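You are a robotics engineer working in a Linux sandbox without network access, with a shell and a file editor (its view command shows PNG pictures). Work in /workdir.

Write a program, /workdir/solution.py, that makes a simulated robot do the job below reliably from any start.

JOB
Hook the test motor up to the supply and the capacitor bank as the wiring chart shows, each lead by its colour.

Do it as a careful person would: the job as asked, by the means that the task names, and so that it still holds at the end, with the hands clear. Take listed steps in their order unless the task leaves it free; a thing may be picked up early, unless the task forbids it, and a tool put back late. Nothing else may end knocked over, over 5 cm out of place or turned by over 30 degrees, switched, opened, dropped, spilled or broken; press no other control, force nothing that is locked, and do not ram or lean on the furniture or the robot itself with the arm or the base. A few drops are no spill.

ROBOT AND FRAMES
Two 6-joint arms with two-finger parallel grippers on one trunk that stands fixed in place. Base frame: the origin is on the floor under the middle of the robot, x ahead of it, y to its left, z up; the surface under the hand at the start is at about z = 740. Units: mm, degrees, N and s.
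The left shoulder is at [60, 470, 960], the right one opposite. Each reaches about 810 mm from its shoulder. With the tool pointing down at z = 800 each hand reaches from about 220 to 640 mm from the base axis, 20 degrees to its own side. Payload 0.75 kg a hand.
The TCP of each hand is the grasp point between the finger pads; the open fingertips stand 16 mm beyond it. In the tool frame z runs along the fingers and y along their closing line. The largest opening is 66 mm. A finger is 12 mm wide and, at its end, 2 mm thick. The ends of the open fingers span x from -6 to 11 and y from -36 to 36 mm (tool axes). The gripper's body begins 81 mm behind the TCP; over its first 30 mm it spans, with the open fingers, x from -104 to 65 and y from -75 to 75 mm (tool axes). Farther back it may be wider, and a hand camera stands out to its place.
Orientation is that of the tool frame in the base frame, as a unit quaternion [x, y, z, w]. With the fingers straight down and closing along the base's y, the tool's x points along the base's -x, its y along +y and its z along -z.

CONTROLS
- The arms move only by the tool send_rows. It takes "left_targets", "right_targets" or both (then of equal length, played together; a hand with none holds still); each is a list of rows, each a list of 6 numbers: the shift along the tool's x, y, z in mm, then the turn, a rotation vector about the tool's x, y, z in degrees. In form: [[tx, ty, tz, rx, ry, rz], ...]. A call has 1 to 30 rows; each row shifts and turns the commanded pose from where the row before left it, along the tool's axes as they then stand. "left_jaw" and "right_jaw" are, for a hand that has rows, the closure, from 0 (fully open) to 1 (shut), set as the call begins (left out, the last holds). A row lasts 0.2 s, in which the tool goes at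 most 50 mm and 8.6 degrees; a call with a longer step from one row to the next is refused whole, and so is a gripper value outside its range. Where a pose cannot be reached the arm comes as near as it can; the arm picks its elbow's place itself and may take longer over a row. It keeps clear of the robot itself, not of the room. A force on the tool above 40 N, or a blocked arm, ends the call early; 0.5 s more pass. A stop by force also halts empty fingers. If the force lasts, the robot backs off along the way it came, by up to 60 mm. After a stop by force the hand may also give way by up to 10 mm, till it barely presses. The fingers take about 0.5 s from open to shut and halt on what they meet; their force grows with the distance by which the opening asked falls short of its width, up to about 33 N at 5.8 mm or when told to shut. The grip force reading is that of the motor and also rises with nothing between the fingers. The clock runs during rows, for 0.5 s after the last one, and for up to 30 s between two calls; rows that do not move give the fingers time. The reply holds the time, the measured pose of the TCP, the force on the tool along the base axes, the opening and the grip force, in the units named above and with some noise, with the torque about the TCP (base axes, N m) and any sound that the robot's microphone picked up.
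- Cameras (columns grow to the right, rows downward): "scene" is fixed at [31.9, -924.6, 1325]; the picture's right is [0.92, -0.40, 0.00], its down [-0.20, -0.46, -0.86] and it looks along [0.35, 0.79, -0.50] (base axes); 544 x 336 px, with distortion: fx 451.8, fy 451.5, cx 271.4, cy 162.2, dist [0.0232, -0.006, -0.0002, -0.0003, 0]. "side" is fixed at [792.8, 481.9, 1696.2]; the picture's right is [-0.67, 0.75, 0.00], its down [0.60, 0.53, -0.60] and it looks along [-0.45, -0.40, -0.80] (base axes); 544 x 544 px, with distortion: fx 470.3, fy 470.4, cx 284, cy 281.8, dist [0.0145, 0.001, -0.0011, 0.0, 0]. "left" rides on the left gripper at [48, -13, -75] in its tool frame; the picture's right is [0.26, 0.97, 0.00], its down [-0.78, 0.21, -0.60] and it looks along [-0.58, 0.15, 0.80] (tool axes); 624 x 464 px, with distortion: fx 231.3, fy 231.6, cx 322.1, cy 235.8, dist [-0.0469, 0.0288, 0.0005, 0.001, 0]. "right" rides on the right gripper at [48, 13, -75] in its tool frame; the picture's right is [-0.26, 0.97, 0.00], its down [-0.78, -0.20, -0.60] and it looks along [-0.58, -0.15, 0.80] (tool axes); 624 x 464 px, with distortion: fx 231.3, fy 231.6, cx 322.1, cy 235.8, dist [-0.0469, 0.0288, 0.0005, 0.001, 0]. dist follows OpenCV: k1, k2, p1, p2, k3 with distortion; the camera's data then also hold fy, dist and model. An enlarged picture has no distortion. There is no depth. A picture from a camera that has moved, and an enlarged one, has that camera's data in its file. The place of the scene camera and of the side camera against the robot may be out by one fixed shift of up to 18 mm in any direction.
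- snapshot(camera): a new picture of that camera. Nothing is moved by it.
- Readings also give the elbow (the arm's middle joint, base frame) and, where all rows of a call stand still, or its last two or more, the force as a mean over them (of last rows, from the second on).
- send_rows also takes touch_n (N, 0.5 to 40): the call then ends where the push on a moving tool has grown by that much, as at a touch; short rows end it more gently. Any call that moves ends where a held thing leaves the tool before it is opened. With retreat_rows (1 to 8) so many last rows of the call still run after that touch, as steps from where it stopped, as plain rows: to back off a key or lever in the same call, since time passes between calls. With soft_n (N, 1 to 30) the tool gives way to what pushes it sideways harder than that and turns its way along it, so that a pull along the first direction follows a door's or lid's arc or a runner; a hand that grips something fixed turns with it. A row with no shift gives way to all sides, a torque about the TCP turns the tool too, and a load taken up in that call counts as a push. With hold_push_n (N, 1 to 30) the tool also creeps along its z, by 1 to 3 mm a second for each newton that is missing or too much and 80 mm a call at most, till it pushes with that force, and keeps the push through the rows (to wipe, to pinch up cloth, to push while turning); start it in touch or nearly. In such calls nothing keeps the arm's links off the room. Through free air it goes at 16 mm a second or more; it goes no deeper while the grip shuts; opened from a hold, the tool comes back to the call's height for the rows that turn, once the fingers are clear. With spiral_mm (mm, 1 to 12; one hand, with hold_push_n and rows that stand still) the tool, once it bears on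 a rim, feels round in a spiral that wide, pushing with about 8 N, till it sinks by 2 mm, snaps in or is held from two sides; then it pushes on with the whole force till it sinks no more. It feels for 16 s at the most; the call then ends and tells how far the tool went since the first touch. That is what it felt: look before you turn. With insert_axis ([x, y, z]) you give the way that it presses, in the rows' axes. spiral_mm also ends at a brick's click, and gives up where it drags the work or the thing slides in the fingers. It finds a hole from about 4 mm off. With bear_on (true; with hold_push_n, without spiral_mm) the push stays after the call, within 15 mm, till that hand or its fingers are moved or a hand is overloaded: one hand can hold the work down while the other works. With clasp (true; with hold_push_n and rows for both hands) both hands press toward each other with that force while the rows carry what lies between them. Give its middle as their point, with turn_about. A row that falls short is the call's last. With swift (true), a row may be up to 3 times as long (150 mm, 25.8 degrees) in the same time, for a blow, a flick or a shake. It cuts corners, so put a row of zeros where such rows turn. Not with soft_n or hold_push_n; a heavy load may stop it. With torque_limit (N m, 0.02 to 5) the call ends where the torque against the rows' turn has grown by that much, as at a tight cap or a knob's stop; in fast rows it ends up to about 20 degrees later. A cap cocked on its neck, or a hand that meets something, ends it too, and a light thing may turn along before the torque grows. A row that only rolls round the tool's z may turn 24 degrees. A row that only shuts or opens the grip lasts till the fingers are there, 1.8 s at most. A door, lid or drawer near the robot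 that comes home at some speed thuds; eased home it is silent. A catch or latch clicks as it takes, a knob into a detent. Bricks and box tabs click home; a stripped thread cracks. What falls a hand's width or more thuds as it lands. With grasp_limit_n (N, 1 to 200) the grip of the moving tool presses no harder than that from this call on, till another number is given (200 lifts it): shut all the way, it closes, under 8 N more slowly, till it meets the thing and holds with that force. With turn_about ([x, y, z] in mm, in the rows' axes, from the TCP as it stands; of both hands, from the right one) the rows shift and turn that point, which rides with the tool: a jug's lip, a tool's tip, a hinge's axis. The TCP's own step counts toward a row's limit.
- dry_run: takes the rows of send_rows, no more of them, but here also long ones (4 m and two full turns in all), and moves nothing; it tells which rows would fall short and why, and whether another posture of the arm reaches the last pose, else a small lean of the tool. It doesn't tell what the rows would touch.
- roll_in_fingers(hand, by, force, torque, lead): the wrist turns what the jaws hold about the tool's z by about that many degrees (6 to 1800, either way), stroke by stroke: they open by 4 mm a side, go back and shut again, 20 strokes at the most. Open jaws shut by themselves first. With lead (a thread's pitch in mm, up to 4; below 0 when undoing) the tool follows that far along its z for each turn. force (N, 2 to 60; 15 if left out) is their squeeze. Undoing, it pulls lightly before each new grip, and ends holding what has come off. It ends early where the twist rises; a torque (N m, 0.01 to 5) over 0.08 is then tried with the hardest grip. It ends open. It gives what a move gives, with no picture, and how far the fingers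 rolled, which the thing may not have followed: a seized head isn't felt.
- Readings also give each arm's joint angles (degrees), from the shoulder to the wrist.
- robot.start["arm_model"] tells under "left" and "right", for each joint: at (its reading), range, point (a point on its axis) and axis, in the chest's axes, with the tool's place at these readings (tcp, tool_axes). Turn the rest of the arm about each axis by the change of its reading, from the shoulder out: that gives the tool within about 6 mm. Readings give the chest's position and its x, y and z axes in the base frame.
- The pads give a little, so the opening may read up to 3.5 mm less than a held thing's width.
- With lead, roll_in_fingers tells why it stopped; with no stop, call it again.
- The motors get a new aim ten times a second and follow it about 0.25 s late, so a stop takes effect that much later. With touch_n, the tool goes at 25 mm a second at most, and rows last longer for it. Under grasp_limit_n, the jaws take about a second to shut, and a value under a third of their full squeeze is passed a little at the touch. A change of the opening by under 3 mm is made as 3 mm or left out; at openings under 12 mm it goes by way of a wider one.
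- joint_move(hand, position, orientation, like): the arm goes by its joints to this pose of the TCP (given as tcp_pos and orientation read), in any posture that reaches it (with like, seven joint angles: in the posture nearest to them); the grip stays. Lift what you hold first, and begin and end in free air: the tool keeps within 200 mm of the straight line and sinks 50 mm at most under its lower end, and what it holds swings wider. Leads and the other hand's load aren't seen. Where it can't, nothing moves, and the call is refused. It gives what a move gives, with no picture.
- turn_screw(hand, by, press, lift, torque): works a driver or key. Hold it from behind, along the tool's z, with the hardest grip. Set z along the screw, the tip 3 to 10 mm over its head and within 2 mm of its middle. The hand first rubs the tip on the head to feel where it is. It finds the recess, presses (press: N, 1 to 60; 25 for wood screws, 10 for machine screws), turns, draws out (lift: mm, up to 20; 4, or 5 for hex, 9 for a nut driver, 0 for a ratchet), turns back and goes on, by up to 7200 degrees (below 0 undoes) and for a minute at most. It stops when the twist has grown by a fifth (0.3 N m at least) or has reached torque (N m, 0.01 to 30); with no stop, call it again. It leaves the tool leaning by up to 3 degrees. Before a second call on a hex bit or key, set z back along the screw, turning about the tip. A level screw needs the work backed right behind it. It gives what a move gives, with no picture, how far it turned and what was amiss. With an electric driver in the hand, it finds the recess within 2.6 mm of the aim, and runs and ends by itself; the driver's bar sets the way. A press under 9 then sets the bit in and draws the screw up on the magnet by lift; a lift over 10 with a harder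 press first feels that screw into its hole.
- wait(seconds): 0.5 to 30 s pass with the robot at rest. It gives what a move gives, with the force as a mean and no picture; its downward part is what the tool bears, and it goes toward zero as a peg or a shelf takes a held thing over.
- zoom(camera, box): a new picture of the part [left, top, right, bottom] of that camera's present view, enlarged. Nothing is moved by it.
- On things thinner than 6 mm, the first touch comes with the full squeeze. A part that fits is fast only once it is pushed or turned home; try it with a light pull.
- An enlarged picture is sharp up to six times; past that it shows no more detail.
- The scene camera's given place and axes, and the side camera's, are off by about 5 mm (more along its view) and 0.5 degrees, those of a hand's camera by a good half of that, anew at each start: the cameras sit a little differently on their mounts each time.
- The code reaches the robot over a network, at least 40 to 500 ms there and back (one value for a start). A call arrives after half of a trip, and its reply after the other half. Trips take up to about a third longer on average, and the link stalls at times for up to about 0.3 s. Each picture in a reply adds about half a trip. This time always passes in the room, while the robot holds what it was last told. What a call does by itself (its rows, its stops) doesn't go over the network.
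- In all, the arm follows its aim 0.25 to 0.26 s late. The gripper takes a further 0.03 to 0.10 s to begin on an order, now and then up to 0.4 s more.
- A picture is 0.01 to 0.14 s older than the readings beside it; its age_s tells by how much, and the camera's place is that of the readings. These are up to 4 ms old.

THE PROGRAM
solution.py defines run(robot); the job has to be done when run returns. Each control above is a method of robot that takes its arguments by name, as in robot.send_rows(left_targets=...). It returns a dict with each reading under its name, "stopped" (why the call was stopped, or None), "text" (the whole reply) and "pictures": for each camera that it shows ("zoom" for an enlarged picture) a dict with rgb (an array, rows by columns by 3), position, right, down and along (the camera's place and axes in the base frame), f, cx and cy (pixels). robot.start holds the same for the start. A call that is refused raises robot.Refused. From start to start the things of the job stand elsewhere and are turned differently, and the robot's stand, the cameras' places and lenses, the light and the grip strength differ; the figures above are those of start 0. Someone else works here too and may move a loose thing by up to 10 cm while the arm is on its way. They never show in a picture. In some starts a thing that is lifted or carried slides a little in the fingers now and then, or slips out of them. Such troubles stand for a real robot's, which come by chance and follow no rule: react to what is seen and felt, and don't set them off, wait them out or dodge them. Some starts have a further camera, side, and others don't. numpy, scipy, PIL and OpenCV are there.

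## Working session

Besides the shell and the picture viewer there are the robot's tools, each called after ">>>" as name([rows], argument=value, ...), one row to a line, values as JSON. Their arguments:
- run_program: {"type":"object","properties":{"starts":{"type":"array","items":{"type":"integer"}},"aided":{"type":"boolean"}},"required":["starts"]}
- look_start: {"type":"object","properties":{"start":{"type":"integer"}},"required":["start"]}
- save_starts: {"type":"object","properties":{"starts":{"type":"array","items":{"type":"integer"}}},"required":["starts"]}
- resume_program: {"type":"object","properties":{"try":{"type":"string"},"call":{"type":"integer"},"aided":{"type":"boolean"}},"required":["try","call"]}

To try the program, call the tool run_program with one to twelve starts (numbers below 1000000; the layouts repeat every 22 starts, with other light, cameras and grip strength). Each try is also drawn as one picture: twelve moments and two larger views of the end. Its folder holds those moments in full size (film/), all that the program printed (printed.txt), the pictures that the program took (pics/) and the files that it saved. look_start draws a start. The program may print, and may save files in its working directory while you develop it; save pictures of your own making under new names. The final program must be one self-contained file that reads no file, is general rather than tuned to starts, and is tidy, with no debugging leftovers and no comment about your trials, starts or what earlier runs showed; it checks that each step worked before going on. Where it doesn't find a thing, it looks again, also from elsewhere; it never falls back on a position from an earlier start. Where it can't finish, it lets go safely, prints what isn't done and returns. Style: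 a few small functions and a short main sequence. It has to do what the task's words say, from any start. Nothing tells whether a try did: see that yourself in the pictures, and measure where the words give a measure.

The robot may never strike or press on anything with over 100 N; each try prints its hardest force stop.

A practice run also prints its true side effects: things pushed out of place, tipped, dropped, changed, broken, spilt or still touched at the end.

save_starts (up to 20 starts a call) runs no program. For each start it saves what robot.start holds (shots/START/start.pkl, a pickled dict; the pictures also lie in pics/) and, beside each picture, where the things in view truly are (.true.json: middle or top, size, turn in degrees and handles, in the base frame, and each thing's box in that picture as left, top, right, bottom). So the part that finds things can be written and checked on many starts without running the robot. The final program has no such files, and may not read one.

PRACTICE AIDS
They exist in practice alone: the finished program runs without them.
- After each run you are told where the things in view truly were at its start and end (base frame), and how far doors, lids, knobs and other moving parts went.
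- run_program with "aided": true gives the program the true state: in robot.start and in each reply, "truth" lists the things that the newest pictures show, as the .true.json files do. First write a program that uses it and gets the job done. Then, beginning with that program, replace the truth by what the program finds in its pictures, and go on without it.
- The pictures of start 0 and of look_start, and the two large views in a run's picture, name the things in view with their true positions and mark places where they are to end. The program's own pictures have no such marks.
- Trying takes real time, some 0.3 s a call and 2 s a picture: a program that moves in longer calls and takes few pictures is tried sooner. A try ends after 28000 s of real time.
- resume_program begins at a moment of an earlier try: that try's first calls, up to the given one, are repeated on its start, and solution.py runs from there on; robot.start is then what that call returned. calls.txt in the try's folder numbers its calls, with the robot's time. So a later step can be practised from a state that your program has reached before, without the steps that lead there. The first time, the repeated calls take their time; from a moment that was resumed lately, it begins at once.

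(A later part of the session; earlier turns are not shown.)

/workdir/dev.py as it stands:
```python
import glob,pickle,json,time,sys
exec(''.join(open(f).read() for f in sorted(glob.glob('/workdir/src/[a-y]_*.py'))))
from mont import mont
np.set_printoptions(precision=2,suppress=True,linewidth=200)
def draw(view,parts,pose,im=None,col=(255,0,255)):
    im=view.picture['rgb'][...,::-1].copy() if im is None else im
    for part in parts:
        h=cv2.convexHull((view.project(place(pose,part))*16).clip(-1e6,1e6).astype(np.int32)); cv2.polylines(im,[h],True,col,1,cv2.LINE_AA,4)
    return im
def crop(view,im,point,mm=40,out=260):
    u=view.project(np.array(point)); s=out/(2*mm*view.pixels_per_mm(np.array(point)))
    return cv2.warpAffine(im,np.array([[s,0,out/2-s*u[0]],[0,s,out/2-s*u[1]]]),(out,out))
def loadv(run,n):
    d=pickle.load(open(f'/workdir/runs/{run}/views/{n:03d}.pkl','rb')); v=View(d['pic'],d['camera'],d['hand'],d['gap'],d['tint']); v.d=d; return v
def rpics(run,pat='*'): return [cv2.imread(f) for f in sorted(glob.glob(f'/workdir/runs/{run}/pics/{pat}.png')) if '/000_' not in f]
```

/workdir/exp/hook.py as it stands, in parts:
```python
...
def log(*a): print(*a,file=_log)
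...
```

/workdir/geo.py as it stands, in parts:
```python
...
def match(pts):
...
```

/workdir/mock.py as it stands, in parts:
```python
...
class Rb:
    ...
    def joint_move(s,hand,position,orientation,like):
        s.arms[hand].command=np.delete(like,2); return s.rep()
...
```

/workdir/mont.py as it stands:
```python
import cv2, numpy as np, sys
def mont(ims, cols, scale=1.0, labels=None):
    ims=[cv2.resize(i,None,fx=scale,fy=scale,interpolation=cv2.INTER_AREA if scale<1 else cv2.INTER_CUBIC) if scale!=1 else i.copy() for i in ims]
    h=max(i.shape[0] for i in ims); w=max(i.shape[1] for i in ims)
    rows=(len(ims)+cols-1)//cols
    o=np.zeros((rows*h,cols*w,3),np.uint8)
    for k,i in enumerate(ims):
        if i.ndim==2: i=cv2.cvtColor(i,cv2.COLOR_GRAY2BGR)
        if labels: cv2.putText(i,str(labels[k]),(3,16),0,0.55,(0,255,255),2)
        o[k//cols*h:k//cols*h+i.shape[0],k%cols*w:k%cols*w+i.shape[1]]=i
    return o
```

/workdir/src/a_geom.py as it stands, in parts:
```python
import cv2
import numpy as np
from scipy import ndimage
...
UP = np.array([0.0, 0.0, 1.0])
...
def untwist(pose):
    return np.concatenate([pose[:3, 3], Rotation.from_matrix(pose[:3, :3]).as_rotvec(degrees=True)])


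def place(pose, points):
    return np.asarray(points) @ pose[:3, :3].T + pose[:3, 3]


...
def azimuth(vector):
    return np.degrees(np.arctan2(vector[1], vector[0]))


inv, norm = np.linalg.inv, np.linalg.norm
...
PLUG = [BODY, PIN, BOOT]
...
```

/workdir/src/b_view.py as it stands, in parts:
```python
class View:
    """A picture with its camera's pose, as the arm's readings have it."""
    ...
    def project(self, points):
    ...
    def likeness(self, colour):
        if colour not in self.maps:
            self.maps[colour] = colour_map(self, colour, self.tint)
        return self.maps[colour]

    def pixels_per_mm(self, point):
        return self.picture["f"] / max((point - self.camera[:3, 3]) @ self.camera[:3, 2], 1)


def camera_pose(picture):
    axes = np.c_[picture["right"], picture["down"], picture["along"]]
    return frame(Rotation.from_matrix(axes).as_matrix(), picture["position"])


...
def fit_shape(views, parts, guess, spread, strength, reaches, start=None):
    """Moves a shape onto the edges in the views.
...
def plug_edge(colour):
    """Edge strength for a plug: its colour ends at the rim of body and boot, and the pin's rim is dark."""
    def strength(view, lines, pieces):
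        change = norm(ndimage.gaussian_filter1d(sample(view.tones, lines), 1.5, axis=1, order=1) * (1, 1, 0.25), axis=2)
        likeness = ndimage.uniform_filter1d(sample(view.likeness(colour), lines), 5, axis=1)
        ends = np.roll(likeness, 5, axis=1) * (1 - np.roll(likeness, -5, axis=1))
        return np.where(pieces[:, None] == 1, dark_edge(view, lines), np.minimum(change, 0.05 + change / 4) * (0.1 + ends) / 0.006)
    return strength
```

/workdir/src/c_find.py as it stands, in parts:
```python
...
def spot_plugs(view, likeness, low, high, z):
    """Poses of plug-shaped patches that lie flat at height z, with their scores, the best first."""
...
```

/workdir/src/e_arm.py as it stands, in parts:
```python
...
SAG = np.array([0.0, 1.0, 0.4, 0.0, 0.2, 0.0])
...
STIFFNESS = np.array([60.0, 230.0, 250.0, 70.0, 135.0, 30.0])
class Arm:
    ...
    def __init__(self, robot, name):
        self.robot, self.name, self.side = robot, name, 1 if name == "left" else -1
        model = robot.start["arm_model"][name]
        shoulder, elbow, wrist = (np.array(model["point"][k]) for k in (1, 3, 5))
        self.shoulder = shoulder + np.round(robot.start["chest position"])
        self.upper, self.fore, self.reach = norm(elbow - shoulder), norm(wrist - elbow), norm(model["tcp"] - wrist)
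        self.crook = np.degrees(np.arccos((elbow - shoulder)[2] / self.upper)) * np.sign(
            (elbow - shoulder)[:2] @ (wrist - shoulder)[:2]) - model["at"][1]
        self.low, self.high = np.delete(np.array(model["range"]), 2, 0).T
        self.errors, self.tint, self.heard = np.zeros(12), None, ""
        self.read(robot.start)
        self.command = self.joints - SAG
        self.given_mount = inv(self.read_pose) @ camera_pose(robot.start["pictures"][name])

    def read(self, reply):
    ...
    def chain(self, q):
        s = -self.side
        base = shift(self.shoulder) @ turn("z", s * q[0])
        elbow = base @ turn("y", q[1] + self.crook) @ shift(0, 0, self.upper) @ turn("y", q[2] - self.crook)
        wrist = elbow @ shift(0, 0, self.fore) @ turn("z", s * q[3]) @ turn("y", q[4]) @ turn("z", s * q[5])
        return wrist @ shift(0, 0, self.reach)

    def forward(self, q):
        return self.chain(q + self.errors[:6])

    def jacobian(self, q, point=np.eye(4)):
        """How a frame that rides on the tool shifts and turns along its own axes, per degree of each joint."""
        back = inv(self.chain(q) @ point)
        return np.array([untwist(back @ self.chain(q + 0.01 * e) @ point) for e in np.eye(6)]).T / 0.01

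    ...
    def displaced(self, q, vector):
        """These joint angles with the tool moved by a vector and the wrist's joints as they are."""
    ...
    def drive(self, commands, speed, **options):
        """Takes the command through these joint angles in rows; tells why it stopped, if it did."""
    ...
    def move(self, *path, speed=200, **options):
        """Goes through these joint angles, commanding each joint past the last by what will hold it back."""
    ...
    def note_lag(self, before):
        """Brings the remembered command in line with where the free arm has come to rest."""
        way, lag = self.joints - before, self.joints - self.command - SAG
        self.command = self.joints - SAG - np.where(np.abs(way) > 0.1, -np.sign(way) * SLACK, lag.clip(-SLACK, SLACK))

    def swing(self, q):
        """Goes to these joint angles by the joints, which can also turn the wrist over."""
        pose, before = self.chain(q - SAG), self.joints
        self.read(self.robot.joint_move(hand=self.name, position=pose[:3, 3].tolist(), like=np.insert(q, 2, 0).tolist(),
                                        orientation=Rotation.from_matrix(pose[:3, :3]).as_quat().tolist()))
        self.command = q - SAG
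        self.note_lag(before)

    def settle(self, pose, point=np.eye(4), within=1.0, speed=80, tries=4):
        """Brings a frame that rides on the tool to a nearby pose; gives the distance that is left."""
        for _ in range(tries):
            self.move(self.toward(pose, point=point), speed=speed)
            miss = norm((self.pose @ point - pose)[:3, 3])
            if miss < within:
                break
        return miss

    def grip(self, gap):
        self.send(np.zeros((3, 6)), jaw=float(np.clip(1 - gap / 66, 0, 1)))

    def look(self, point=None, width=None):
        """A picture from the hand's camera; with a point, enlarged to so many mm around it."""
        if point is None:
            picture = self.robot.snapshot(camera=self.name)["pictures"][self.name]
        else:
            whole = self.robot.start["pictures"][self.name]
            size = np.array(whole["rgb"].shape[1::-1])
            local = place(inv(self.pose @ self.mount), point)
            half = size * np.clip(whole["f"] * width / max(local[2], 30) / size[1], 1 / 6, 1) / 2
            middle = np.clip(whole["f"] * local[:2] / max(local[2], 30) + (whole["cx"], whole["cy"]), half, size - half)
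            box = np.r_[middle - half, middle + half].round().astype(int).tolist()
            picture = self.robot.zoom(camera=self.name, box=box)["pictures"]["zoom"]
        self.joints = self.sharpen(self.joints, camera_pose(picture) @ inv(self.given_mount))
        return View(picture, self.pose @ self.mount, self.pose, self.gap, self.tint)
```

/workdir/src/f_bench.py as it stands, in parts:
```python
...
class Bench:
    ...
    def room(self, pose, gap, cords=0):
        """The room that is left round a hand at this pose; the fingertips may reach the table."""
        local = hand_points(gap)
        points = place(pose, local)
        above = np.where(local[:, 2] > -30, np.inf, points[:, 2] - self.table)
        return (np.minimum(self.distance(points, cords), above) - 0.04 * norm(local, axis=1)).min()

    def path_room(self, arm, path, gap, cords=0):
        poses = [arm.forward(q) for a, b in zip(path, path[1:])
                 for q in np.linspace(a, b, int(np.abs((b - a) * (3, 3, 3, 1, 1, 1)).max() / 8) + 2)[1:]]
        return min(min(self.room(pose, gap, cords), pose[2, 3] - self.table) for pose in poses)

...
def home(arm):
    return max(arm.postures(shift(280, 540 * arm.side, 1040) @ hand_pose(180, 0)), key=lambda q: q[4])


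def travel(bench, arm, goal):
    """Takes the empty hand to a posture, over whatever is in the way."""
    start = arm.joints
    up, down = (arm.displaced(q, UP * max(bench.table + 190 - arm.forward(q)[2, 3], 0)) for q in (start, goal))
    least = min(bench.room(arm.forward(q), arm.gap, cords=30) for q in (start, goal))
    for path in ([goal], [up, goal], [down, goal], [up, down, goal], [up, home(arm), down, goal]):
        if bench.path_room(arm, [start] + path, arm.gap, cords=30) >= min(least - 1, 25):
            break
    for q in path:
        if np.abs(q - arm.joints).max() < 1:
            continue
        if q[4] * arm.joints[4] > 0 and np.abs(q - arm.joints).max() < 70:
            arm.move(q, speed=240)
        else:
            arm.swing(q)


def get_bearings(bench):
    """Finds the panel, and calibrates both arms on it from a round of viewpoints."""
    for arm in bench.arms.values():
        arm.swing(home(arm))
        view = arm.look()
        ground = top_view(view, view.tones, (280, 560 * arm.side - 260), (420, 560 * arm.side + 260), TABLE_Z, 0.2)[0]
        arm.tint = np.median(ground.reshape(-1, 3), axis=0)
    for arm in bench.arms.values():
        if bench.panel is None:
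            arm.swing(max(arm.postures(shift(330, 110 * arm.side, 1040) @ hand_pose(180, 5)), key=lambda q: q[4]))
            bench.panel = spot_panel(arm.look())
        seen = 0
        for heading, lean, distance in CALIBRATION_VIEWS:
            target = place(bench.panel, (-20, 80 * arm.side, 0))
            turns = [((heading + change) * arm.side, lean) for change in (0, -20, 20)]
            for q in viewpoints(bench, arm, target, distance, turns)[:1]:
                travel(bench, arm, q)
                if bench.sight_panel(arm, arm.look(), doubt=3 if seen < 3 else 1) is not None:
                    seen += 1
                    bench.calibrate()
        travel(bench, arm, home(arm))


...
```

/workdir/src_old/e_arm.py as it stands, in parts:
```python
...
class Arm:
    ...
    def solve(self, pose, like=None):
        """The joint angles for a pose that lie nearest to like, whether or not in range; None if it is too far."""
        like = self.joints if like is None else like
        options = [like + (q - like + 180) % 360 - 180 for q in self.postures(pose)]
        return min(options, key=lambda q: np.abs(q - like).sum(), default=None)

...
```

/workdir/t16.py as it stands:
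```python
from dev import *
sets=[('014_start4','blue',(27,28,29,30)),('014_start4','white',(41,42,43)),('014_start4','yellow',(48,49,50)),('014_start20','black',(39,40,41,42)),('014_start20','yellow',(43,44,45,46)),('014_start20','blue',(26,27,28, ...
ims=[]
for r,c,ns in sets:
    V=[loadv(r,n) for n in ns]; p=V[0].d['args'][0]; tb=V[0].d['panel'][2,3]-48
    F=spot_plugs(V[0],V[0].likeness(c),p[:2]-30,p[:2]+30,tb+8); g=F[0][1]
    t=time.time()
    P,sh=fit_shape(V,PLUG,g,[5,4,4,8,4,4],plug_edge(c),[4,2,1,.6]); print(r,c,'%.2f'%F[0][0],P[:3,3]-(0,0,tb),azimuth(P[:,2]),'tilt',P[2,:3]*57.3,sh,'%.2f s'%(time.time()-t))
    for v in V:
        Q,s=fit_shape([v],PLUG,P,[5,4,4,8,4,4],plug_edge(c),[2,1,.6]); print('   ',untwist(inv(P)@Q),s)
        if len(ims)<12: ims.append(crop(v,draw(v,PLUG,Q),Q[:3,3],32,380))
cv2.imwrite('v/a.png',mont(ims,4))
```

View /workdir/v/a.png

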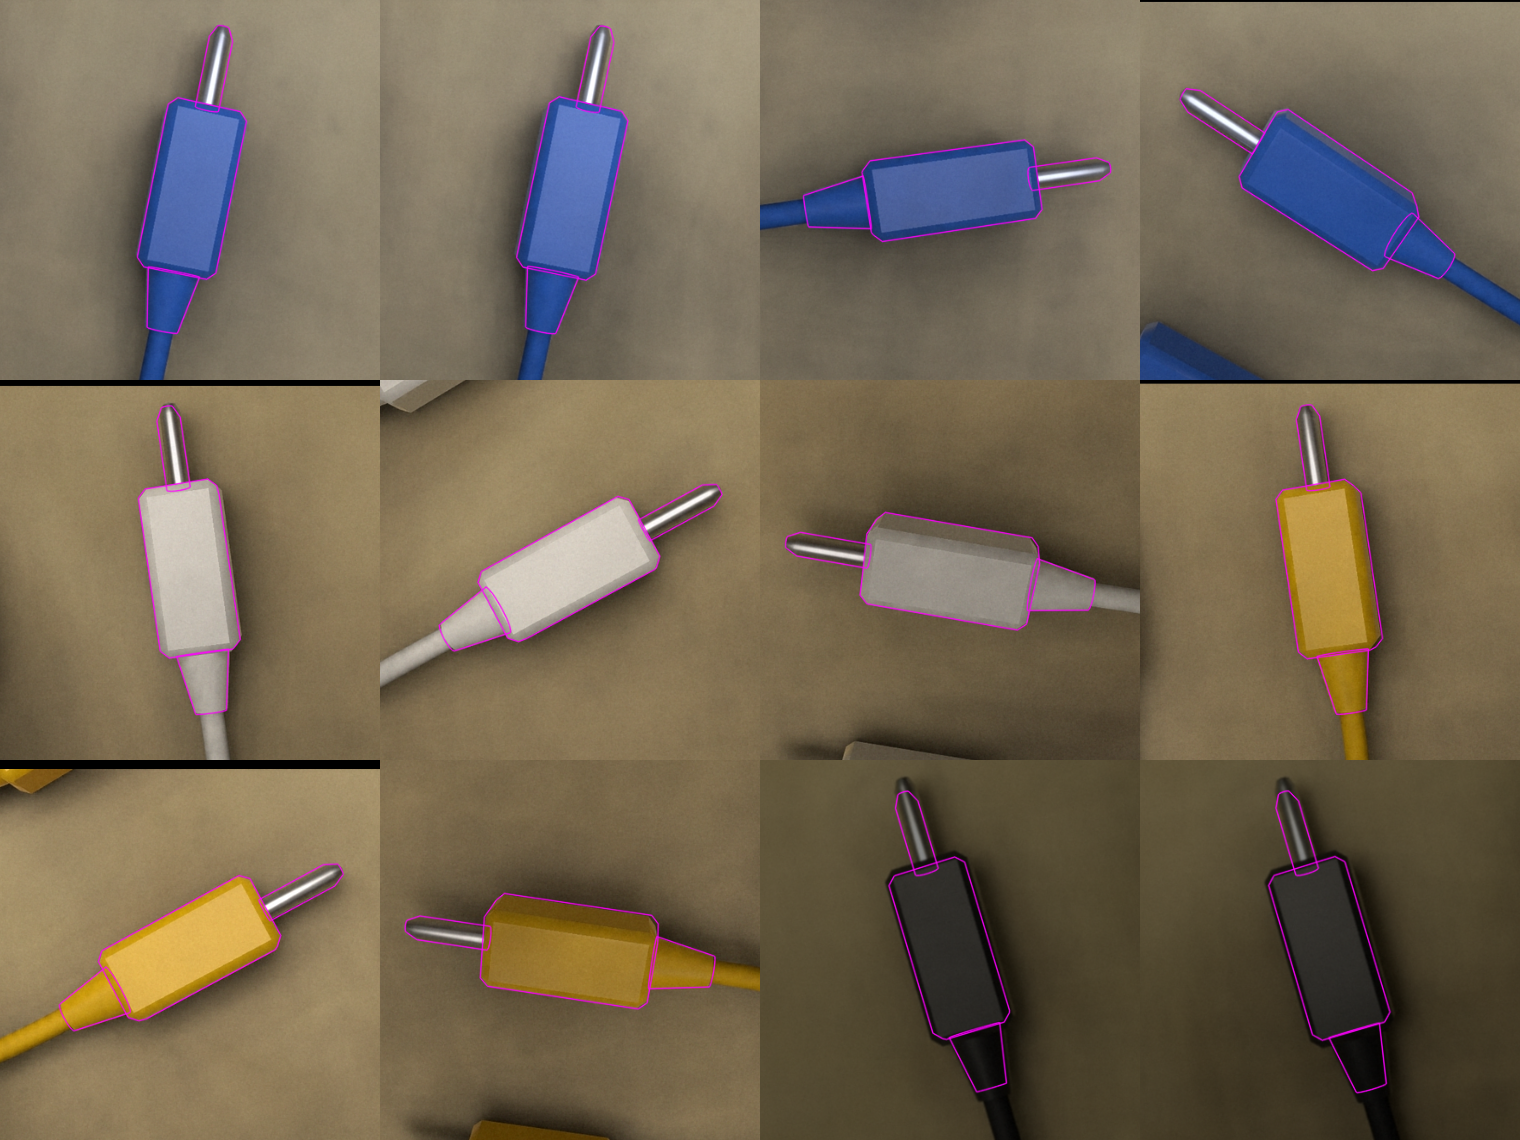

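```bash
cd /workdir && cat exp/e1.py exp/e2.py exp/e3.py; ls runs; for r in runs/01[012]*; do echo $r; tail -25 $r/log.txt | cut -c1-200; done
```

```text
def hand(heading,lean,flip): return turn('z',heading)@turn('y',-lean)@HAND_DOWN@turn('z',180*flip)
def best(a,T):
    return min([q for q in a.postures(T) if a.margin(q)>2],key=lambda q:np.abs(q-a.joints).sum())
def scene(robot,box): robot.zoom(camera='side',box=box)
def run(robot):
    L,R=Arm(robot,'left'),Arm(robot,'right')
    R.glide(shift(300,-450,1050)@HAND_DOWN,200); a=L
    log(a.crook,a.upper,a.fore,a.reach,untwist(inv(a.forward(a.joints))@a.pose))
    T=lying((412,359,746.5),-13)@shift(0,0,-7)
    G=shift(0,0,-1)@turn('y',-55)@shift(1,0,-11.5)   # plug -> tool
    a.grip(30)
    a.swing(best(a,shift(0,0,70)@T@G)); log(a.settle(shift(0,0,70)@T@G),a.joints)
    for h in (70,30,None):
        v=a.look(T[:3,3],70); v.tint=a.tint=np.median(v.tones.reshape(-1,3),0); c=T[:3,3]
        F=spot_plugs(v,v.likeness('red'),c-50,c+50,c[2]); g=min(F,key=lambda f:norm(f[1][:3,3]-c))[1]
        T,sh=fit_shape([v],PLUG,g,[10,10,10,20,4,4],plug_edge('red'),[3,2,1,.5]); log(untwist(T),sh)
        T=lying(T[:3,3],np.degrees(np.arctan2(T[1,2],T[0,2])))
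        if h is None: break
        log('settle',a.settle(shift(0,0,h-15)@T@G),a.joints)
    for h in (5,2,0):
        a.glide(shift(0,0,h)@T@G,40); log(h,a.pose[:3,3]-(T@G)[:3,3],a.force,a.joints-a.command)
    a.glide(T@G,40)
    a.look(T[:3,3],70)
    a.grip(0); log('gap',a.gap,a.reply['left_gripper_force']); a.look(T[:3,3],60)
    a.glide(shift(0,0,100)@T@G,80); log('gap',a.gap)
    held=inv(G); v=a.look(place(a.pose@held,(0,0,8)),55)
    P,sh=fit_shape([v],PLUG,v.hand@held,[3,3,3,2,5,2],plug_edge('red'),[3,2,1,.5]); held=inv(v.hand)@P; log(untwist(G@held),sh)
    a.look(); scene(robot,[200,200,520,520])
    panel=shift(346,-43,790); S=shift(place(panel,SOCKETS['230 V']))@turn('z',-15)@turn('y',180)@turn('z',0)
    log(S@inv(held))
    q1=best(a,shift(0,0,28+70)@S@inv(held)); q0=a.joints.copy(); log(q0,q1)
    a.glide(shift(0,0,60)@a.pose); q0=a.joints.copy(); log(q0)
    q1=[q for q in a.postures(shift(0,0,28+70)@S@inv(held)) if q[3]*q0[3]>0][0]
    for k in (1,2,3):
        a.follow([q0+(q1-q0)*k/3]); log(q0+(q1-q0)*k/3,a.joints,a.pose[:3,3],a.gap); scene(robot,[200,200,520,520])
    for h in (70,30,10,10):
        log('settle',a.settle(shift(0,0,28+h)@S@inv(held),point=place(held,(0,0,28))),a.joints)
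        v=a.look(); g,m=search_panel(v,panel,[6,6,6,2.5,2.5,2.5]); panel,sh=fit_shape([v],SOCKET_RINGS,g,[10,10,10,4,4,4],dark_edge,[2.5,1.5,.7]); log(untwist(panel),sh)
        S=panel@shift(SOCKETS['230 V'])@turn('z',-15)@turn('y',180)
        a.look(place(a.pose@held,(0,0,25)),80)
    scene(robot,[250,260,400,410]); robot.zoom(camera='scene',box=[170,70,290,170])
    for h in (5,2,0,-2,-4,-6,-9,-12,-15,-20,-25,-30):
        T=shift(0,0,28+h)@S@inv(held)
        if h>=0: a.glide(T,30)
        else: a.drive(a.solve(T)-a.sag+np.sign(a.solve(shift(0,0,-5)@T)-a.solve(T))*SLACK,30)
        log(h,place(inv(S)@a.pose@held,(0,0,28)),untwist(inv(S)@a.pose@held)[3:],a.force,a.joints-a.command,a.reply['text'].split('clock')[0])
        if h in(0,-6,-15,-30): a.look(S[:3,3]+UP*15,70)
    robot.zoom(camera='scene',box=[170,70,290,170])
    a.drive(a.solve(a.pose)-SAG,30); a.grip(26); a.look(S[:3,3]+UP*15,70)
    a.glide(a.pose@shift(0,0,-50)); a.look(); scene(robot,[200,200,520,520])
def run(robot):
    a=Arm(resumed(robot,0),'left'); a.send(np.zeros((2,6)))
    p0=a.pose.copy()
    def rep(tag): 
        r=a.reply; log(tag,r['clock'],r['stopped'],'moved',a.pose[:3,3]-p0[:3,3],untwist(inv(p0)@a.pose)[3:],'F',r.get('left_mean force'),'T',r['left_ft_torque'],[l for l in r['text'].split('\n') if not l.startswith(('left','right','chest','clock'))])
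    def step(d,r): a.send([np.r_[a.pose[:3,:3].T@np.array(d,float),r]]+[np.zeros(6)]*2)
    rep('start')
    for k in range(20):
        F=np.array(a.reply['left_mean force'])
        d=np.r_[F[:2]*0.3,-2.5]
        if F[2]>32: d[2]=0
        step(d,-0.8*untwist(inv(p0)@a.pose)[3:]); rep(d)
        if k%5==4: robot.zoom(camera='left',box=[250,130,400,240])
    robot.zoom(camera='scene',box=[170,70,290,170])
def run(robot):
    a=Arm(robot,'left'); R=Arm(robot,'right'); R.glide(shift(300,-450,1050)@HAND_DOWN,200)
    rnd=np.random.default_rng(0); D=[]
    for q in ([40,0,120,80,-45,-30],[20,10,140,20,-30,150],[60,15,95,10,70,50]):
        q=np.array(q,float); a.swing(q)
        for k in range(22):
            a.drive(q-SAG+rnd.normal(size=6)*(0.6 if k%2 else 1.5),100); a.send(np.zeros((4,6)))
            D.append(dict(q=a.joints.copy(),cmd=a.command.copy(),pose=a.pose,f=a.force,fm=a.reply['left_mean force'],t=a.reply['left_ft_torque']))
    pickle.dump(D,open('D.pkl','wb'))
003_start0
004_start0
004_start1
004_start2
005_start0
005_start11
005_start16
005_start19
005_start20
005_start4
005_start5
005_start7
006_start0
007_start0
008_start0
009_start0
010_start0
011_start0
012_start0
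012_start20
012_start4
012_start5
013_start0
013_start20
013_start4
013_start5
014_start2
014_start20
014_start4
014_start5
runs/010_start0
start 70.7 None moved [0. 0. 0.] [-0. -0. -0.] F [0.56, -1.32, 2.62] T [-0.05, 0.15, -0.02] []
[ 0.1 -0.3 -1.5] 72.2 None moved [ 0.3 -0.1 -0.4] [-0.  -0.1  0. ] F [-0.68, 1.15, 5.41] T [-0.07, 0.12, -0.07] []
[-0.2  0.3 -1.5] 73.7 None moved [ 0.4 -0.4 -0.6] [ 0.1 -0.3 -0. ] F [0.53, -0.36, 4.86] T [-0.07, 0.09, -0.01] []
[ 0.1 -0.1 -1.5] 75.2 None moved [ 1.  -1.  -1.5] [ 0.2 -0.4 -0.1] F [0.33, 0.12, 5.98] T [-0.09, 0.07, -0.01] []
[ 0.1  0.  -1.5] 76.7 None moved [ 0.9 -1.2 -3.4] [ 0.2 -0.4  0. ] F [-0.98, 1.47, 7.46] T [-0.05, 0.13, -0.07] []
[-0.2  0.4 -1.5] 78.5 None moved [ 0.7 -1.  -5.3] [ 0.2 -0.4  0. ] F [-1.01, 1.21, 6.41] T [-0.09, -0.02, 0.04] []
[-0.3  0.3 -1.5] 80.0 None moved [ 0.5 -1.4 -6. ] [ 0.2 -0.4  0. ] F [-1.5, 0.29, 6.34] T [-0.04, 0.1, 0.0] []
[-0.4  0.1 -1.5] 81.5 None moved [ 0.4 -1.5 -6.1] [ 0.2 -0.5  0. ] F [-2.46, 1.2, 9.12] T [0.03, 0.18, -0.01] []
[-0.6  0.3 -1.5] 83.0 None moved [ 0.3 -1.5 -6.1] [ 0.2 -0.7 -0. ] F [-2.18, 1.45, 9.85] T [-0.01, 0.16, 0.01] []
[-0.5  0.4 -1.5] 84.8 None moved [ 0.3 -1.6 -6.2] [ 0.2 -1.1 -0.1] F [-3.97, 3.15, 13.79] T [0.06, 0.17, -0.01] []
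[-1.   0.8 -1.5] 86.3 None moved [ 0.1 -1.6 -6.3] [ 0.1 -1.2 -0.3] F [-1.61, 1.27, 12.95] T [0.04, 0.11, -0.02] []
[-0.4  0.3 -1.5] 87.8 None moved [ 0.2 -1.4 -7. ] [ 0.3 -1.5 -0.2] F [-3.4, 2.76, 15.6] T [0.02, 0.1, -0.03] []
[-0.8  0.7 -1.5] 89.5 None moved [ 0.1 -1.4 -7.3] [ 0.4 -1.5 -0.2] F [-3.27, 2.65, 16.7] T [0.04, 0.1, -0.06] []
[-0.8  0.7 -1.5] 91.3 None moved [ 0.  -1.3 -7.5] [ 0.3 -1.8 -0.5] F [-2.11, 1.52, 16.46] T [0.02, 0.06, 0.0] []
[-0.5  0.4 -1.5] 92.8 None moved [ 0.  -1.4 -7.7] [ 0.5 -1.8 -0.7] F [-1.32, 0.28, 16.65] T [0.0, 0.04, 0.01] []
[-0.3  0.1 -1.5] 94.3 None moved [-0.1 -1.4 -8.1] [ 0.4 -1.9 -0.8] F [-1.35, 1.11, 18.03] T [0.0, 0.05, 0.01] []
[-0.3  0.3 -1.5] 95.8 None moved [-0.1 -1.4 -8.3] [ 0.6 -2.1 -0.7] F [-1.77, 2.16, 19.17] T [0.01, 0.01, 0.02] []
runs/011_start0
start 70.7 None moved [0. 0. 0.] [-0. -0. -0.] F [0.56, -1.32, 2.62] T [-0.05, 0.15, -0.02] []
[ 0.2 -0.4 -2.5] 72.0 None moved [ 0.6 -0.3 -0.4] [ 0.1 -0.3  0.1] F [-0.74, 1.52, 6.11] T [-0.04, 0.15, -0.02] []
[-0.2  0.5 -2.5] 73.3 None moved [ 1.1 -0.9 -1.9] [ 0.  -0.3 -0.1] F [0.53, 0.54, 5.98] T [-0.11, 0.06, -0.07] []
[ 0.2  0.2 -2.5] 74.6 None moved [ 0.9 -1.  -3.4] [-0.1 -0.3 -0.1] F [-0.72, 1.96, 7.4] T [-0.03, 0.09, -0.13] []
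[-0.2  0.6 -2.5] 76.0 None moved [ 0.9 -1.4 -6.2] [ 0.1 -0.1  0.1] F [-0.92, 0.03, 6.68] T [-0.06, -0.11, 0.07] []
[-0.3  0.  -2.5] 77.3 None moved [ 1.  -1.4 -6.3] [ 0.1 -0.3  0.1] F [-3.13, 4.17, 12.5] T [-0.01, 0.03, -0.12] []
[-0.9  1.3 -2.5] 79.0 None moved [ 0.9 -1.6 -6.5] [ 0.1 -0.4  0.1] F [-5.33, 5.05, 16.49] T [0.02, -0.01, -0.09] []
[-1.6  1.5 -2.5] 80.3 None moved [ 0.7 -1.6 -6.6] [ 0.1 -0.6 -0.2] F [-2.3, 1.94, 15.99] T [-0.01, -0.28, -0.01] []
[-0.7  0.6 -2.5] 81.6 None moved [ 0.6 -1.4 -6.8] [ 0.1 -0.4 -0.2] F [-0.64, 1.28, 15.47] T [-0.04, -0.32, 0.04] []
[-0.2  0.4 -2.5] 82.9 None moved [ 0.6 -1.4 -7.1] [ 0.1 -0.4 -0.2] F [-2.63, 4.32, 20.12] T [-0.04, -0.09, -0.09] []
[-0.8  1.3 -2.5] 84.2 None moved [ 0.5 -1.4 -7.2] [ 0.  -0.3 -0.1] F [-1.04, 2.49, 20.1] T [-0.03, -0.3, 0.06] []
[-0.3  0.7 -2.5] 85.8 None moved [ 0.5 -1.7 -7.8] [ 0.1 -0.3 -0.2] F [-2.86, 3.74, 23.99] T [-0.02, -0.08, 0.06] []
[-0.9  1.1 -2.5] 87.1 None moved [ 0.5 -1.8 -8.2] [ 0.1 -0.3 -0. ] F [-3.44, 4.5, 25.56] T [0.0, -0.37, 0.0] []
[-1.   1.3 -2.5] 88.4 None moved [ 0.5 -1.6 -8.3] [ 0.2 -0.3 -0.3] F [-2.76, 3.38, 27.19] T [0.04, -0.08, 0.01] []
[-0.8  1.  -2.5] 89.7 None moved [ 0.4 -1.6 -8.5] [ 0.2 -0.3 -0.3] F [-1.12, 1.43, 28.0] T [-0.11, -0.2, 0.09] []
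[-0.3  0.4 -2.5] 91.0 None moved [ 0.4 -1.7 -8.7] [ 0.2 -0.3 -0.3] F [-2.42, 2.98, 30.46] T [-0.03, -0.04, 0.0] []
[-0.7  0.9 -2.5] 92.7 None moved [ 0.3 -1.8 -8.9] [ 0.3 -0.3 -0.1] F [0.22, 1.3, 30.86] T [-0.12, -0.16, 0.0] []
[ 0.1  0.4 -2.5] 94.0 None moved [ 0.2 -2.  -9.6] [ 0.3 -0.4  0.1] F [-2.78, 4.49, 34.33] T [-0.04, -0.44, 0.03] []
[-0.8  1.3  0. ] 95.3 None moved [ -0.8  -1.5 -14. ] [0.3 0.1 0.5] F [3.01, -1.7, 26.84] T [-0.18, -0.3, -0.14] ['heard: snap']
[ 0.9 -0.5 -2.5] 96.6 None moved [ -0.7  -1.5 -14.2] [0.2 0.3 0.3] F [-0.86, 3.26, 30.83] T [-0.05, -0.18, -0.19] []
[-0.3  1.  -2.5] 97.9 None moved [ -1.   -1.6 -14.3] [-0.1 -0.3 -0.3] F [-3.67, 3.44, 36.14] T [0.04, 0.08, 0.01] []
runs/012_start0
runs/012_start20
runs/012_start4
runs/012_start5
```

```bash
cd /workdir && for r in runs/00[89]*; do echo $r; tail -12 $r/log.txt | cut -c1-330; done; ls runs/009_start0; tail -22 runs/007_start0/log.txt | cut -c1-220
```

```text
runs/008_start0
right_wrist_force: [-0.6, -0.1, -0.2]
right_mean force: [0.12, 0.07, -0.04]
right_ft_torque: [-0.02, -0.01, 0.0]
right_finger_gap: 66.0
right_gripper_force: 0.1
right_joint angles: [3.8, -24.5, 0.0, 115.0, 1.1, 87.4, 4.1]
right_elbow: [-10.0, -474.9, 1258.1]
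left joints allow a turn about the tool's z of: [140.0, -210.0]
the left tool went since the first touch: [-0.1, 0.0, -0.4]
chest position: [-0.4, 0.0, 960.0]
chest axes: [[1.0, 0.0, 0.0004], [0.0, 1.0, -0.0001], [-0.0004, 0.0001, 1.0]]
moved [ 0.3 -1.7 -8.8] [ 0.8 -1.4  1. ]
runs/009_start0
D.pkl
calls.txt
film
film.png
log.txt
pics
printed.txt
solution.py
[ 52.2   4.6 129.9  99.8 -26.8 -13.4] [ 52.8   5.6 131.4 105.8 -27.4 -16.2] [370.1 208.1 887.2] 11.9
[ 68.4  12.2 125.9  92.1 -40.4 -55.6] [ 69.   13.4 126.3  98.5 -40.  -58.3] [324.4 137.2 880. ] 11.9
settle 0.6569251203521324 [ 68.3  12.1 126.   92.1 -40.2 -55.5]
[362.  -37.2 791.3   0.2   3.3   3.4] [0.9 1.  0.8 0.  0.  0.  1.  0.  0.  0.  0.  0.  0.  0.  0.  0.  0.  0. ]
settle 1.287313048075366 [ 66.6  17.8 124.8  91.6 -39.1 -50.9]
[362.2 -38.  790.5   0.7   1.8   3.5] [0.9 1.  0.9 0.  0.  0.  0.9 1.  0.  0.  0.  0.  0.  0.  0.  0.  0.  0. ]
settle 0.7997355363186921 [ 67.6  21.9 125.   86.5 -40.9 -44.5]
[362.1 -39.5 791.8   0.5  -1.4   3.2] [0.8 0.9 0.9 0.6 0.5 0.7 0.9 1.  0.  0.  0.  0.  0.  0.  0.  0.  0.  0. ]
settle 0.366667021044543 [ 68.7  23.1 125.4  82.8 -44.1 -40.3]
[361.7 -40.2 793.5   0.3  -1.6   3.1] [0.8 0.9 0.9 0.6 0.5 0.7 1.  1.  0.  0.  0.  0.  0.  0.  0.  0.  0.  0. ]
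5 [ 0.2  0.6 -5.7] [ 0.1 -0.2  0.1] [ 0.5 -1.1  2.1] [ 1.   1.8  0.6  6.   1.7 -2.6] 
2 [-0.3 -0.5 -1.5] [-0.2  0.1  0.1] [-1.8  3.6  2. ] [ 1.4  1.8  1.3  6.   1.3 -2.7] 
0 [-0.3  0.6 -0.5] [ 0.3 -0.2  0.1] [ 0.7 -1.8  3. ] [ 1.4  1.8  1.   5.3  1.9 -2. ] 
-2 [-1.8 -0.4  1.1] [-0.   0.   0.1] [-2.   4.1  3.9] [ 1.1  1.6  1.5  5.4  1.9 -2.4] 
-4 [-1.8 -0.4  2.3] [-0.  -0.2  0.1] [-3.7  6.4  6.2] [ 1.2  1.6  1.5  5.4  1.7 -2.3] 
-6 [-2.  -0.4  3.2] [-0.1 -0.4  0.1] [-6.6  7.  10.4] [ 1.2  1.4  1.5  5.4  1.6 -2.4] 
-9 [-1.6 -0.7  6. ] [-0.1 -0.4  0.1] [-6.9  8.3 11. ] [ 1.3  1.5  1.5  5.4  1.5 -2.4] 
-12 [-1.9 -0.9  6. ] [-0.1 -1.  -0. ] [-10.3  12.2  17.9] [ 1.5  1.2  1.5  5.6  0.9 -2.4] 
-15 [-2.4 -1.1  6.2] [-0.  -1.3 -0.1] [-12.3  14.3  22.6] [ 1.6  0.9  1.6  5.7  0.7 -2.6] 
-20 [-3.1 -1.4  6.3] [ 0.  -1.7 -0.1] [-15.6  18.7  27.7] [ 1.6  0.3  1.7  5.8  0.4 -3. ] 
-25 [-3.4 -1.4  6. ] [-0.1 -2.3 -0.2] [-4.8  2.4  5.3] [ 1.9 -0.3  1.8  6.4 -0.1 -3.7] 
-30 [-3.4 -1.5  6.1] [ 0.1 -2.5 -0.3] [-8.2  6.7 12. ] [ 1.9 -1.2  2.   6.9 -0.1 -4.4] 
```

```bash
cd /workdir && python3 - <<'EOF'
import re
p='src/e_arm.py'; s=open(p).read()
s=s.replace('''        self.given_mount = inv(self.read_pose) @ camera_pose(robot.start["pictures"][name])
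''','''        self.lens = robot.start["pictures"][name]
        self.given_mount = inv(self.read_pose) @ camera_pose(self.lens)
''')
s=s.replace('''            whole = self.robot.start["pictures"][self.name]
            size = np.array(whole["rgb"].shape[1::-1])
            local = place(inv(self.pose @ self.mount), point)
            half = size * np.clip(whole["f"] * width / max(local[2], 30) / size[1], 1 / 6, 1) / 2
            middle = np.clip(whole["f"] * local[:2] / max(local[2], 30) + (whole["cx"], whole["cy"]), half, size - half)
''','''            whole = View(self.lens, self.pose @ self.mount)
            half = whole.size * np.clip(width * whole.pixels_per_mm(point) / whole.size[1], 1 / 6, 1) / 2
            middle = np.clip(whole.project(point), half, whole.size - half)
''')
old=s[s.index('    def swing(self, q):'):s.index('    def settle(')]
new='''    def swing(self, q):
        """Goes to these joint angles by the joints, which can also turn the wrist over."""
        pose, before = self.chain(q - SAG), self.joints
        try:
            self.read(self.robot.joint_move(hand=self.name, position=pose[:3, 3].tolist(), like=np.insert(q, 2, 0).tolist(),
                                            orientation=Rotation.from_matrix(pose[:3, :3]).as_quat().tolist()))
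        except self.robot.Refused:
            self.move(q)
        self.command = q - SAG
        self.note_lag(before)

'''
s=s.replace(old,new)
old=s[s.index('    def grip(self, gap):'):s.index('    def look(')]
new='''    def bear(self, force, aim, point=np.eye(4)):
        """One step toward pushing with a force at a frame that rides on the tool, which is kept turned like the aim."""
        pose, slope = self.pose @ point, self.jacobian(self.joints + self.errors[:6], point)
        torque = np.degrees(slope[:3].T @ pose[:3, :3].T @ (force + self.force)) / 1000
        tilt = untwist(inv(pose) @ aim) * (0, 0, 0, 0.8, 0.8, 0.8)
        upright = np.linalg.solve(slope.T @ slope + 0.03 * np.eye(6), slope.T @ tilt)
        return self.drive([self.command + np.degrees(torque / STIFFNESS) + upright], speed=30)

'''+old
s=s.replace(old,new)
open(p,'w').write(s)

p='src/f_bench.py'; s=open(p).read()
old=s[s.index('def travel('):s.index('def get_bearings')]
new='''def with_turnover(path):
    """The path with a short step of its own wherever the wrist bends over to the other side."""
    steps = path[:1]
    for a, b in zip(path, path[1:]):
        if a[4] * b[4] < 0:
            straight, bend = a + (b - a) * a[4] / (a[4] - b[4]), np.eye(6)[4] * 12 * np.sign(a[4])
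            steps += [straight + bend, straight - bend]
        steps.append(b)
    return steps


def travel(bench, arm, goal):
    """Takes the empty hand to a posture, over whatever is in the way."""
    start = arm.joints
    up, down = (arm.displaced(q, UP * max(bench.table + 190 - arm.forward(q)[2, 3], 0)) for q in (start, goal))
    enough = min(25, *(bench.room(arm.forward(q), arm.gap, cords=30) - 1 for q in (start, goal)))
    raised = [np.r_[q[0], home(arm)[1:3], q[3:]] for q in (up, down)]
    paths = [with_turnover([start, *via, goal]) for via in ([], [up], [down], [up, down], [up, *raised, down])]
    path = max(paths, key=lambda path: min(bench.path_room(arm, path, arm.gap, cords=30), enough))
    for _, leg in groupby(path, key=lambda q: q[4] > 0):
        first, *rest = leg
        if first is not start:
            arm.swing(first)
        if rest:
            arm.move(*rest, speed=240)


'''
s=s.replace(old,new)
open(p,'w').write(s)
p='src/a_geom.py'; s=open(p).read()
s=s.replace('import cv2\n','from itertools import groupby, product\nfrom types import SimpleNamespace\n\nimport cv2\n',1)
open(p,'w').write(s)
p='src/b_view.py'; s=open(p).read()
s=s.replace('''    """Edge strength for a plug: its colour ends at the rim of body and boot, and the pin's rim is dark."""
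''','''    """Edge strength for a plug: its colour ends at the rim of body and boot, and the pin's rim is dark."""
    if colour == "black":
        return dark_edge

''')
open(p,'w').write(s)
EOF
cat > t17.py <<'EOF'
from dev import *
# verification of candidates in survey zooms
import re
for r in ('014_start2','014_start4','014_start20'):
    c=None
    for l in open(f'runs/{r}/log.txt'):
        m=re.match(r'(red|blue|green|white|black|yellow) ',l)
        if m: c=m.group(1)
        m=re.match(r' zoom (\d+)',l)
        if m:
            v=loadv(r,int(m.group(1))); p=v.d['args'][0]; tb=v.d['panel'][2,3]-48
            F=spot_plugs(v,v.likeness(c),p[:2]-35,p[:2]+35,tb+7)
            if not F: print(r,c,m.group(1),'none'); continue
            P,sh=fit_shape([v],PLUG,F[0][1],[3,4,4,8,5,5],plug_edge(c),[4,2,1,.6]); print(r,c,m.group(1),'%.2f'%F[0][0],P[:3,3]-(0,0,tb),'%.0f'%azimuth(P[:,2]),P[2,1:3]*57.3,sh,'%.1f'%v.pixels_per_mm(p))
EOF
python3 t17.py; python3 t16.py | grep -A4 black
```

```text
014_start2 red 20 1.40 [593.68 423.42   7.23] -24 [-0.81 -1.35] [1.   0.65 0.83] 4.9
014_start2 red 21 1.40 [612.   464.39   7.96] -24 [-2.56 -1.72] [0.97 0.63 0.85] 4.9
014_start2 green 22 1.40 [603.3  243.92   5.69] 1 [1.66 0.07] [0.97 0.62 0.78] 4.3
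014_start2 green 23 1.39 [604.06 198.28   5.51] 1 [ 3.02 -0.66] [0.96 0.62 0.83] 4.1
014_start2 white 30 1.35 [ 401.63 -282.04    4.7 ] 26 [-7.91  0.19] [0.87 0.52 0.46] 4.9
014_start2 white 31 1.29 [ 358.66 -240.52    4.48] 24 [-15.84   1.08] [0.32 0.   0.7 ] 5.0
014_start2 black 32 none
014_start2 black 33 none
014_start4 red 18 1.40 [687.34 315.     6.14] 4 [0.21 1.02] [0.97 0.48 0.71] 4.8
014_start4 red 19 1.39 [690.73 269.23   6.52] 5 [-1.16  0.85] [0.99 0.61 0.8 ] 4.7
014_start4 blue 20 1.40 [606.22 393.06   7.22] -17 [-2.87 -2.02] [0.91 0.63 0.85] 4.9
014_start4 blue 21 1.38 [620.12 436.49   7.1 ] -17 [-4.28 -1.5 ] [0.9  0.57 0.85] 5.0
014_start4 green 22 1.40 [581.22 185.77   5.73] 27 [ 1.18 -2.07] [0.93 0.61 0.83] 4.6
014_start4 green 23 1.40 [560.55 225.77   7.11] 26 [8.84 0.99] [0.98 0.14 0.83] 4.8
014_start4 white 34 1.37 [ 533.81 -336.02    4.4 ] 1 [-13.87  -0.01] [0.28 0.24 0.65] 4.6
014_start4 white 35 1.33 [ 537.52 -291.38    5.49] 3 [-1.31 -2.6 ] [0.1  0.31 0.67] 4.5
014_start4 black 36 1.13 [ 524.25 -756.78    6.94] -118 [-0.97  1.17] [0.07 0.   0.06] 5.0
014_start4 black 37 1.15 [ 519.21 -749.99    6.54] 99 [-0.72  0.42] [0.06 0.   0.08] 4.9
014_start4 yellow 38 1.39 [ 616.05 -310.96    8.09] -34 [1.44 1.23] [0.97 0.5  0.74] 4.7
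014_start4 yellow 39 1.37 [ 640.73 -273.39    7.27] -34 [2.71 1.55] [0.93 0.66 0.62] 4.7
014_start20 red 20 1.39 [684.59 334.47   5.36] -13 [-2.18  0.24] [0.93 0.62 0.81] 4.8
014_start20 red 21 1.39 [673.65 290.32   5.11] -14 [ 0.95 -0.13] [0.93 0.29 0.81] 4.5
014_start20 blue 22 1.40 [586.66 467.35   4.45] 10 [-2.16 -1.84] [0.92 0.62 0.84] 5.0
014_start20 green 23 1.40 [604.84 179.99   3.35] -30 [ 1.76 -0.57] [0.97 0.65 0.81] 4.1
014_start20 green 24 1.34 [626.91 220.61   6.87] -30 [1.46 0.08] [0.85 0.   0.81] 4.3
014_start20 white 32 1.36 [ 601.77 -246.65    7.9 ] 20 [-1.13 -0.36] [0.83 0.   0.83] 4.4
014_start20 white 33 1.37 [ 586.96 -201.5     4.88] 22 [-15.99   1.56] [0.47 0.23 0.86] 4.2
014_start20 black 34 1.30 [ 590.58 -462.      4.36] -26 [ 0.54 -1.14] [0.95 0.5  0.92] 5.0
014_start20 black 35 1.19 [584.49 106.47   4.96] 160 [-0.47 -2.48] [0.3  0.15 0.33] 3.1
014_start20 yellow 36 1.39 [ 517.45 -366.1     8.23] -21 [-3.14  1.62] [0.93 0.63 0.46] 4.9
014_start20 yellow 37 1.40 [ 498.87 -404.44    8.19] -19 [-5.15  1.45] [0.97 0.67 0.46] 5.0
014_start20 black 1.19 [ 590.43 -462.02    3.82] -25.718842582660432 tilt [57.24 -2.21 -1.51] [0.95 0.37 0.84] 0.04 s
    [-0.24 -0.06  0.16  0.23 -0.08  0.51] [1.   0.22 0.88]
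    [ 0.59 -0.02  0.03 -0.02  0.14  0.19] [1.   0.33 0.83]
    [ 0.12  0.15 -0.06 -0.23 -0.44 -1.14] [1.   0.48 0.87]
    [ 0.46  0.2  -0.29  0.04 -0.18 -1.93] [0.82 0.46 0.84]
```

```bash
cd /workdir && cat > t18.py <<'EOF'
from dev import *
ims=[]
for r,n in (('014_start2',30),('014_start2',31),('014_start4',34),('014_start4',35),('014_start20',33)):
    v=loadv(r,n); p=v.d['args'][0]; tb=v.d['panel'][2,3]-48; c='white'
    F=spot_plugs(v,v.likeness(c),p[:2]-35,p[:2]+35,tb+7)
    P,sh=fit_shape([v],PLUG,F[0][1],[3,4,4,8,5,5],plug_edge(c),[4,2,1,.6])
    g=lambda a: cv2.cvtColor((a.clip(0,1)*255).astype(np.uint8),cv2.COLOR_GRAY2BGR)
    ims+=[crop(v,draw(v,PLUG,P),p,32,240),crop(v,g(v.likeness(c)),p,32,240),crop(v,g((v.tones[...,1]-v.tint[1]+.1)*1.6),p,32,240)]
cv2.imwrite('v/a.png',mont(ims,6))
EOF
python3 t18.py
```

```text
(no output)
```

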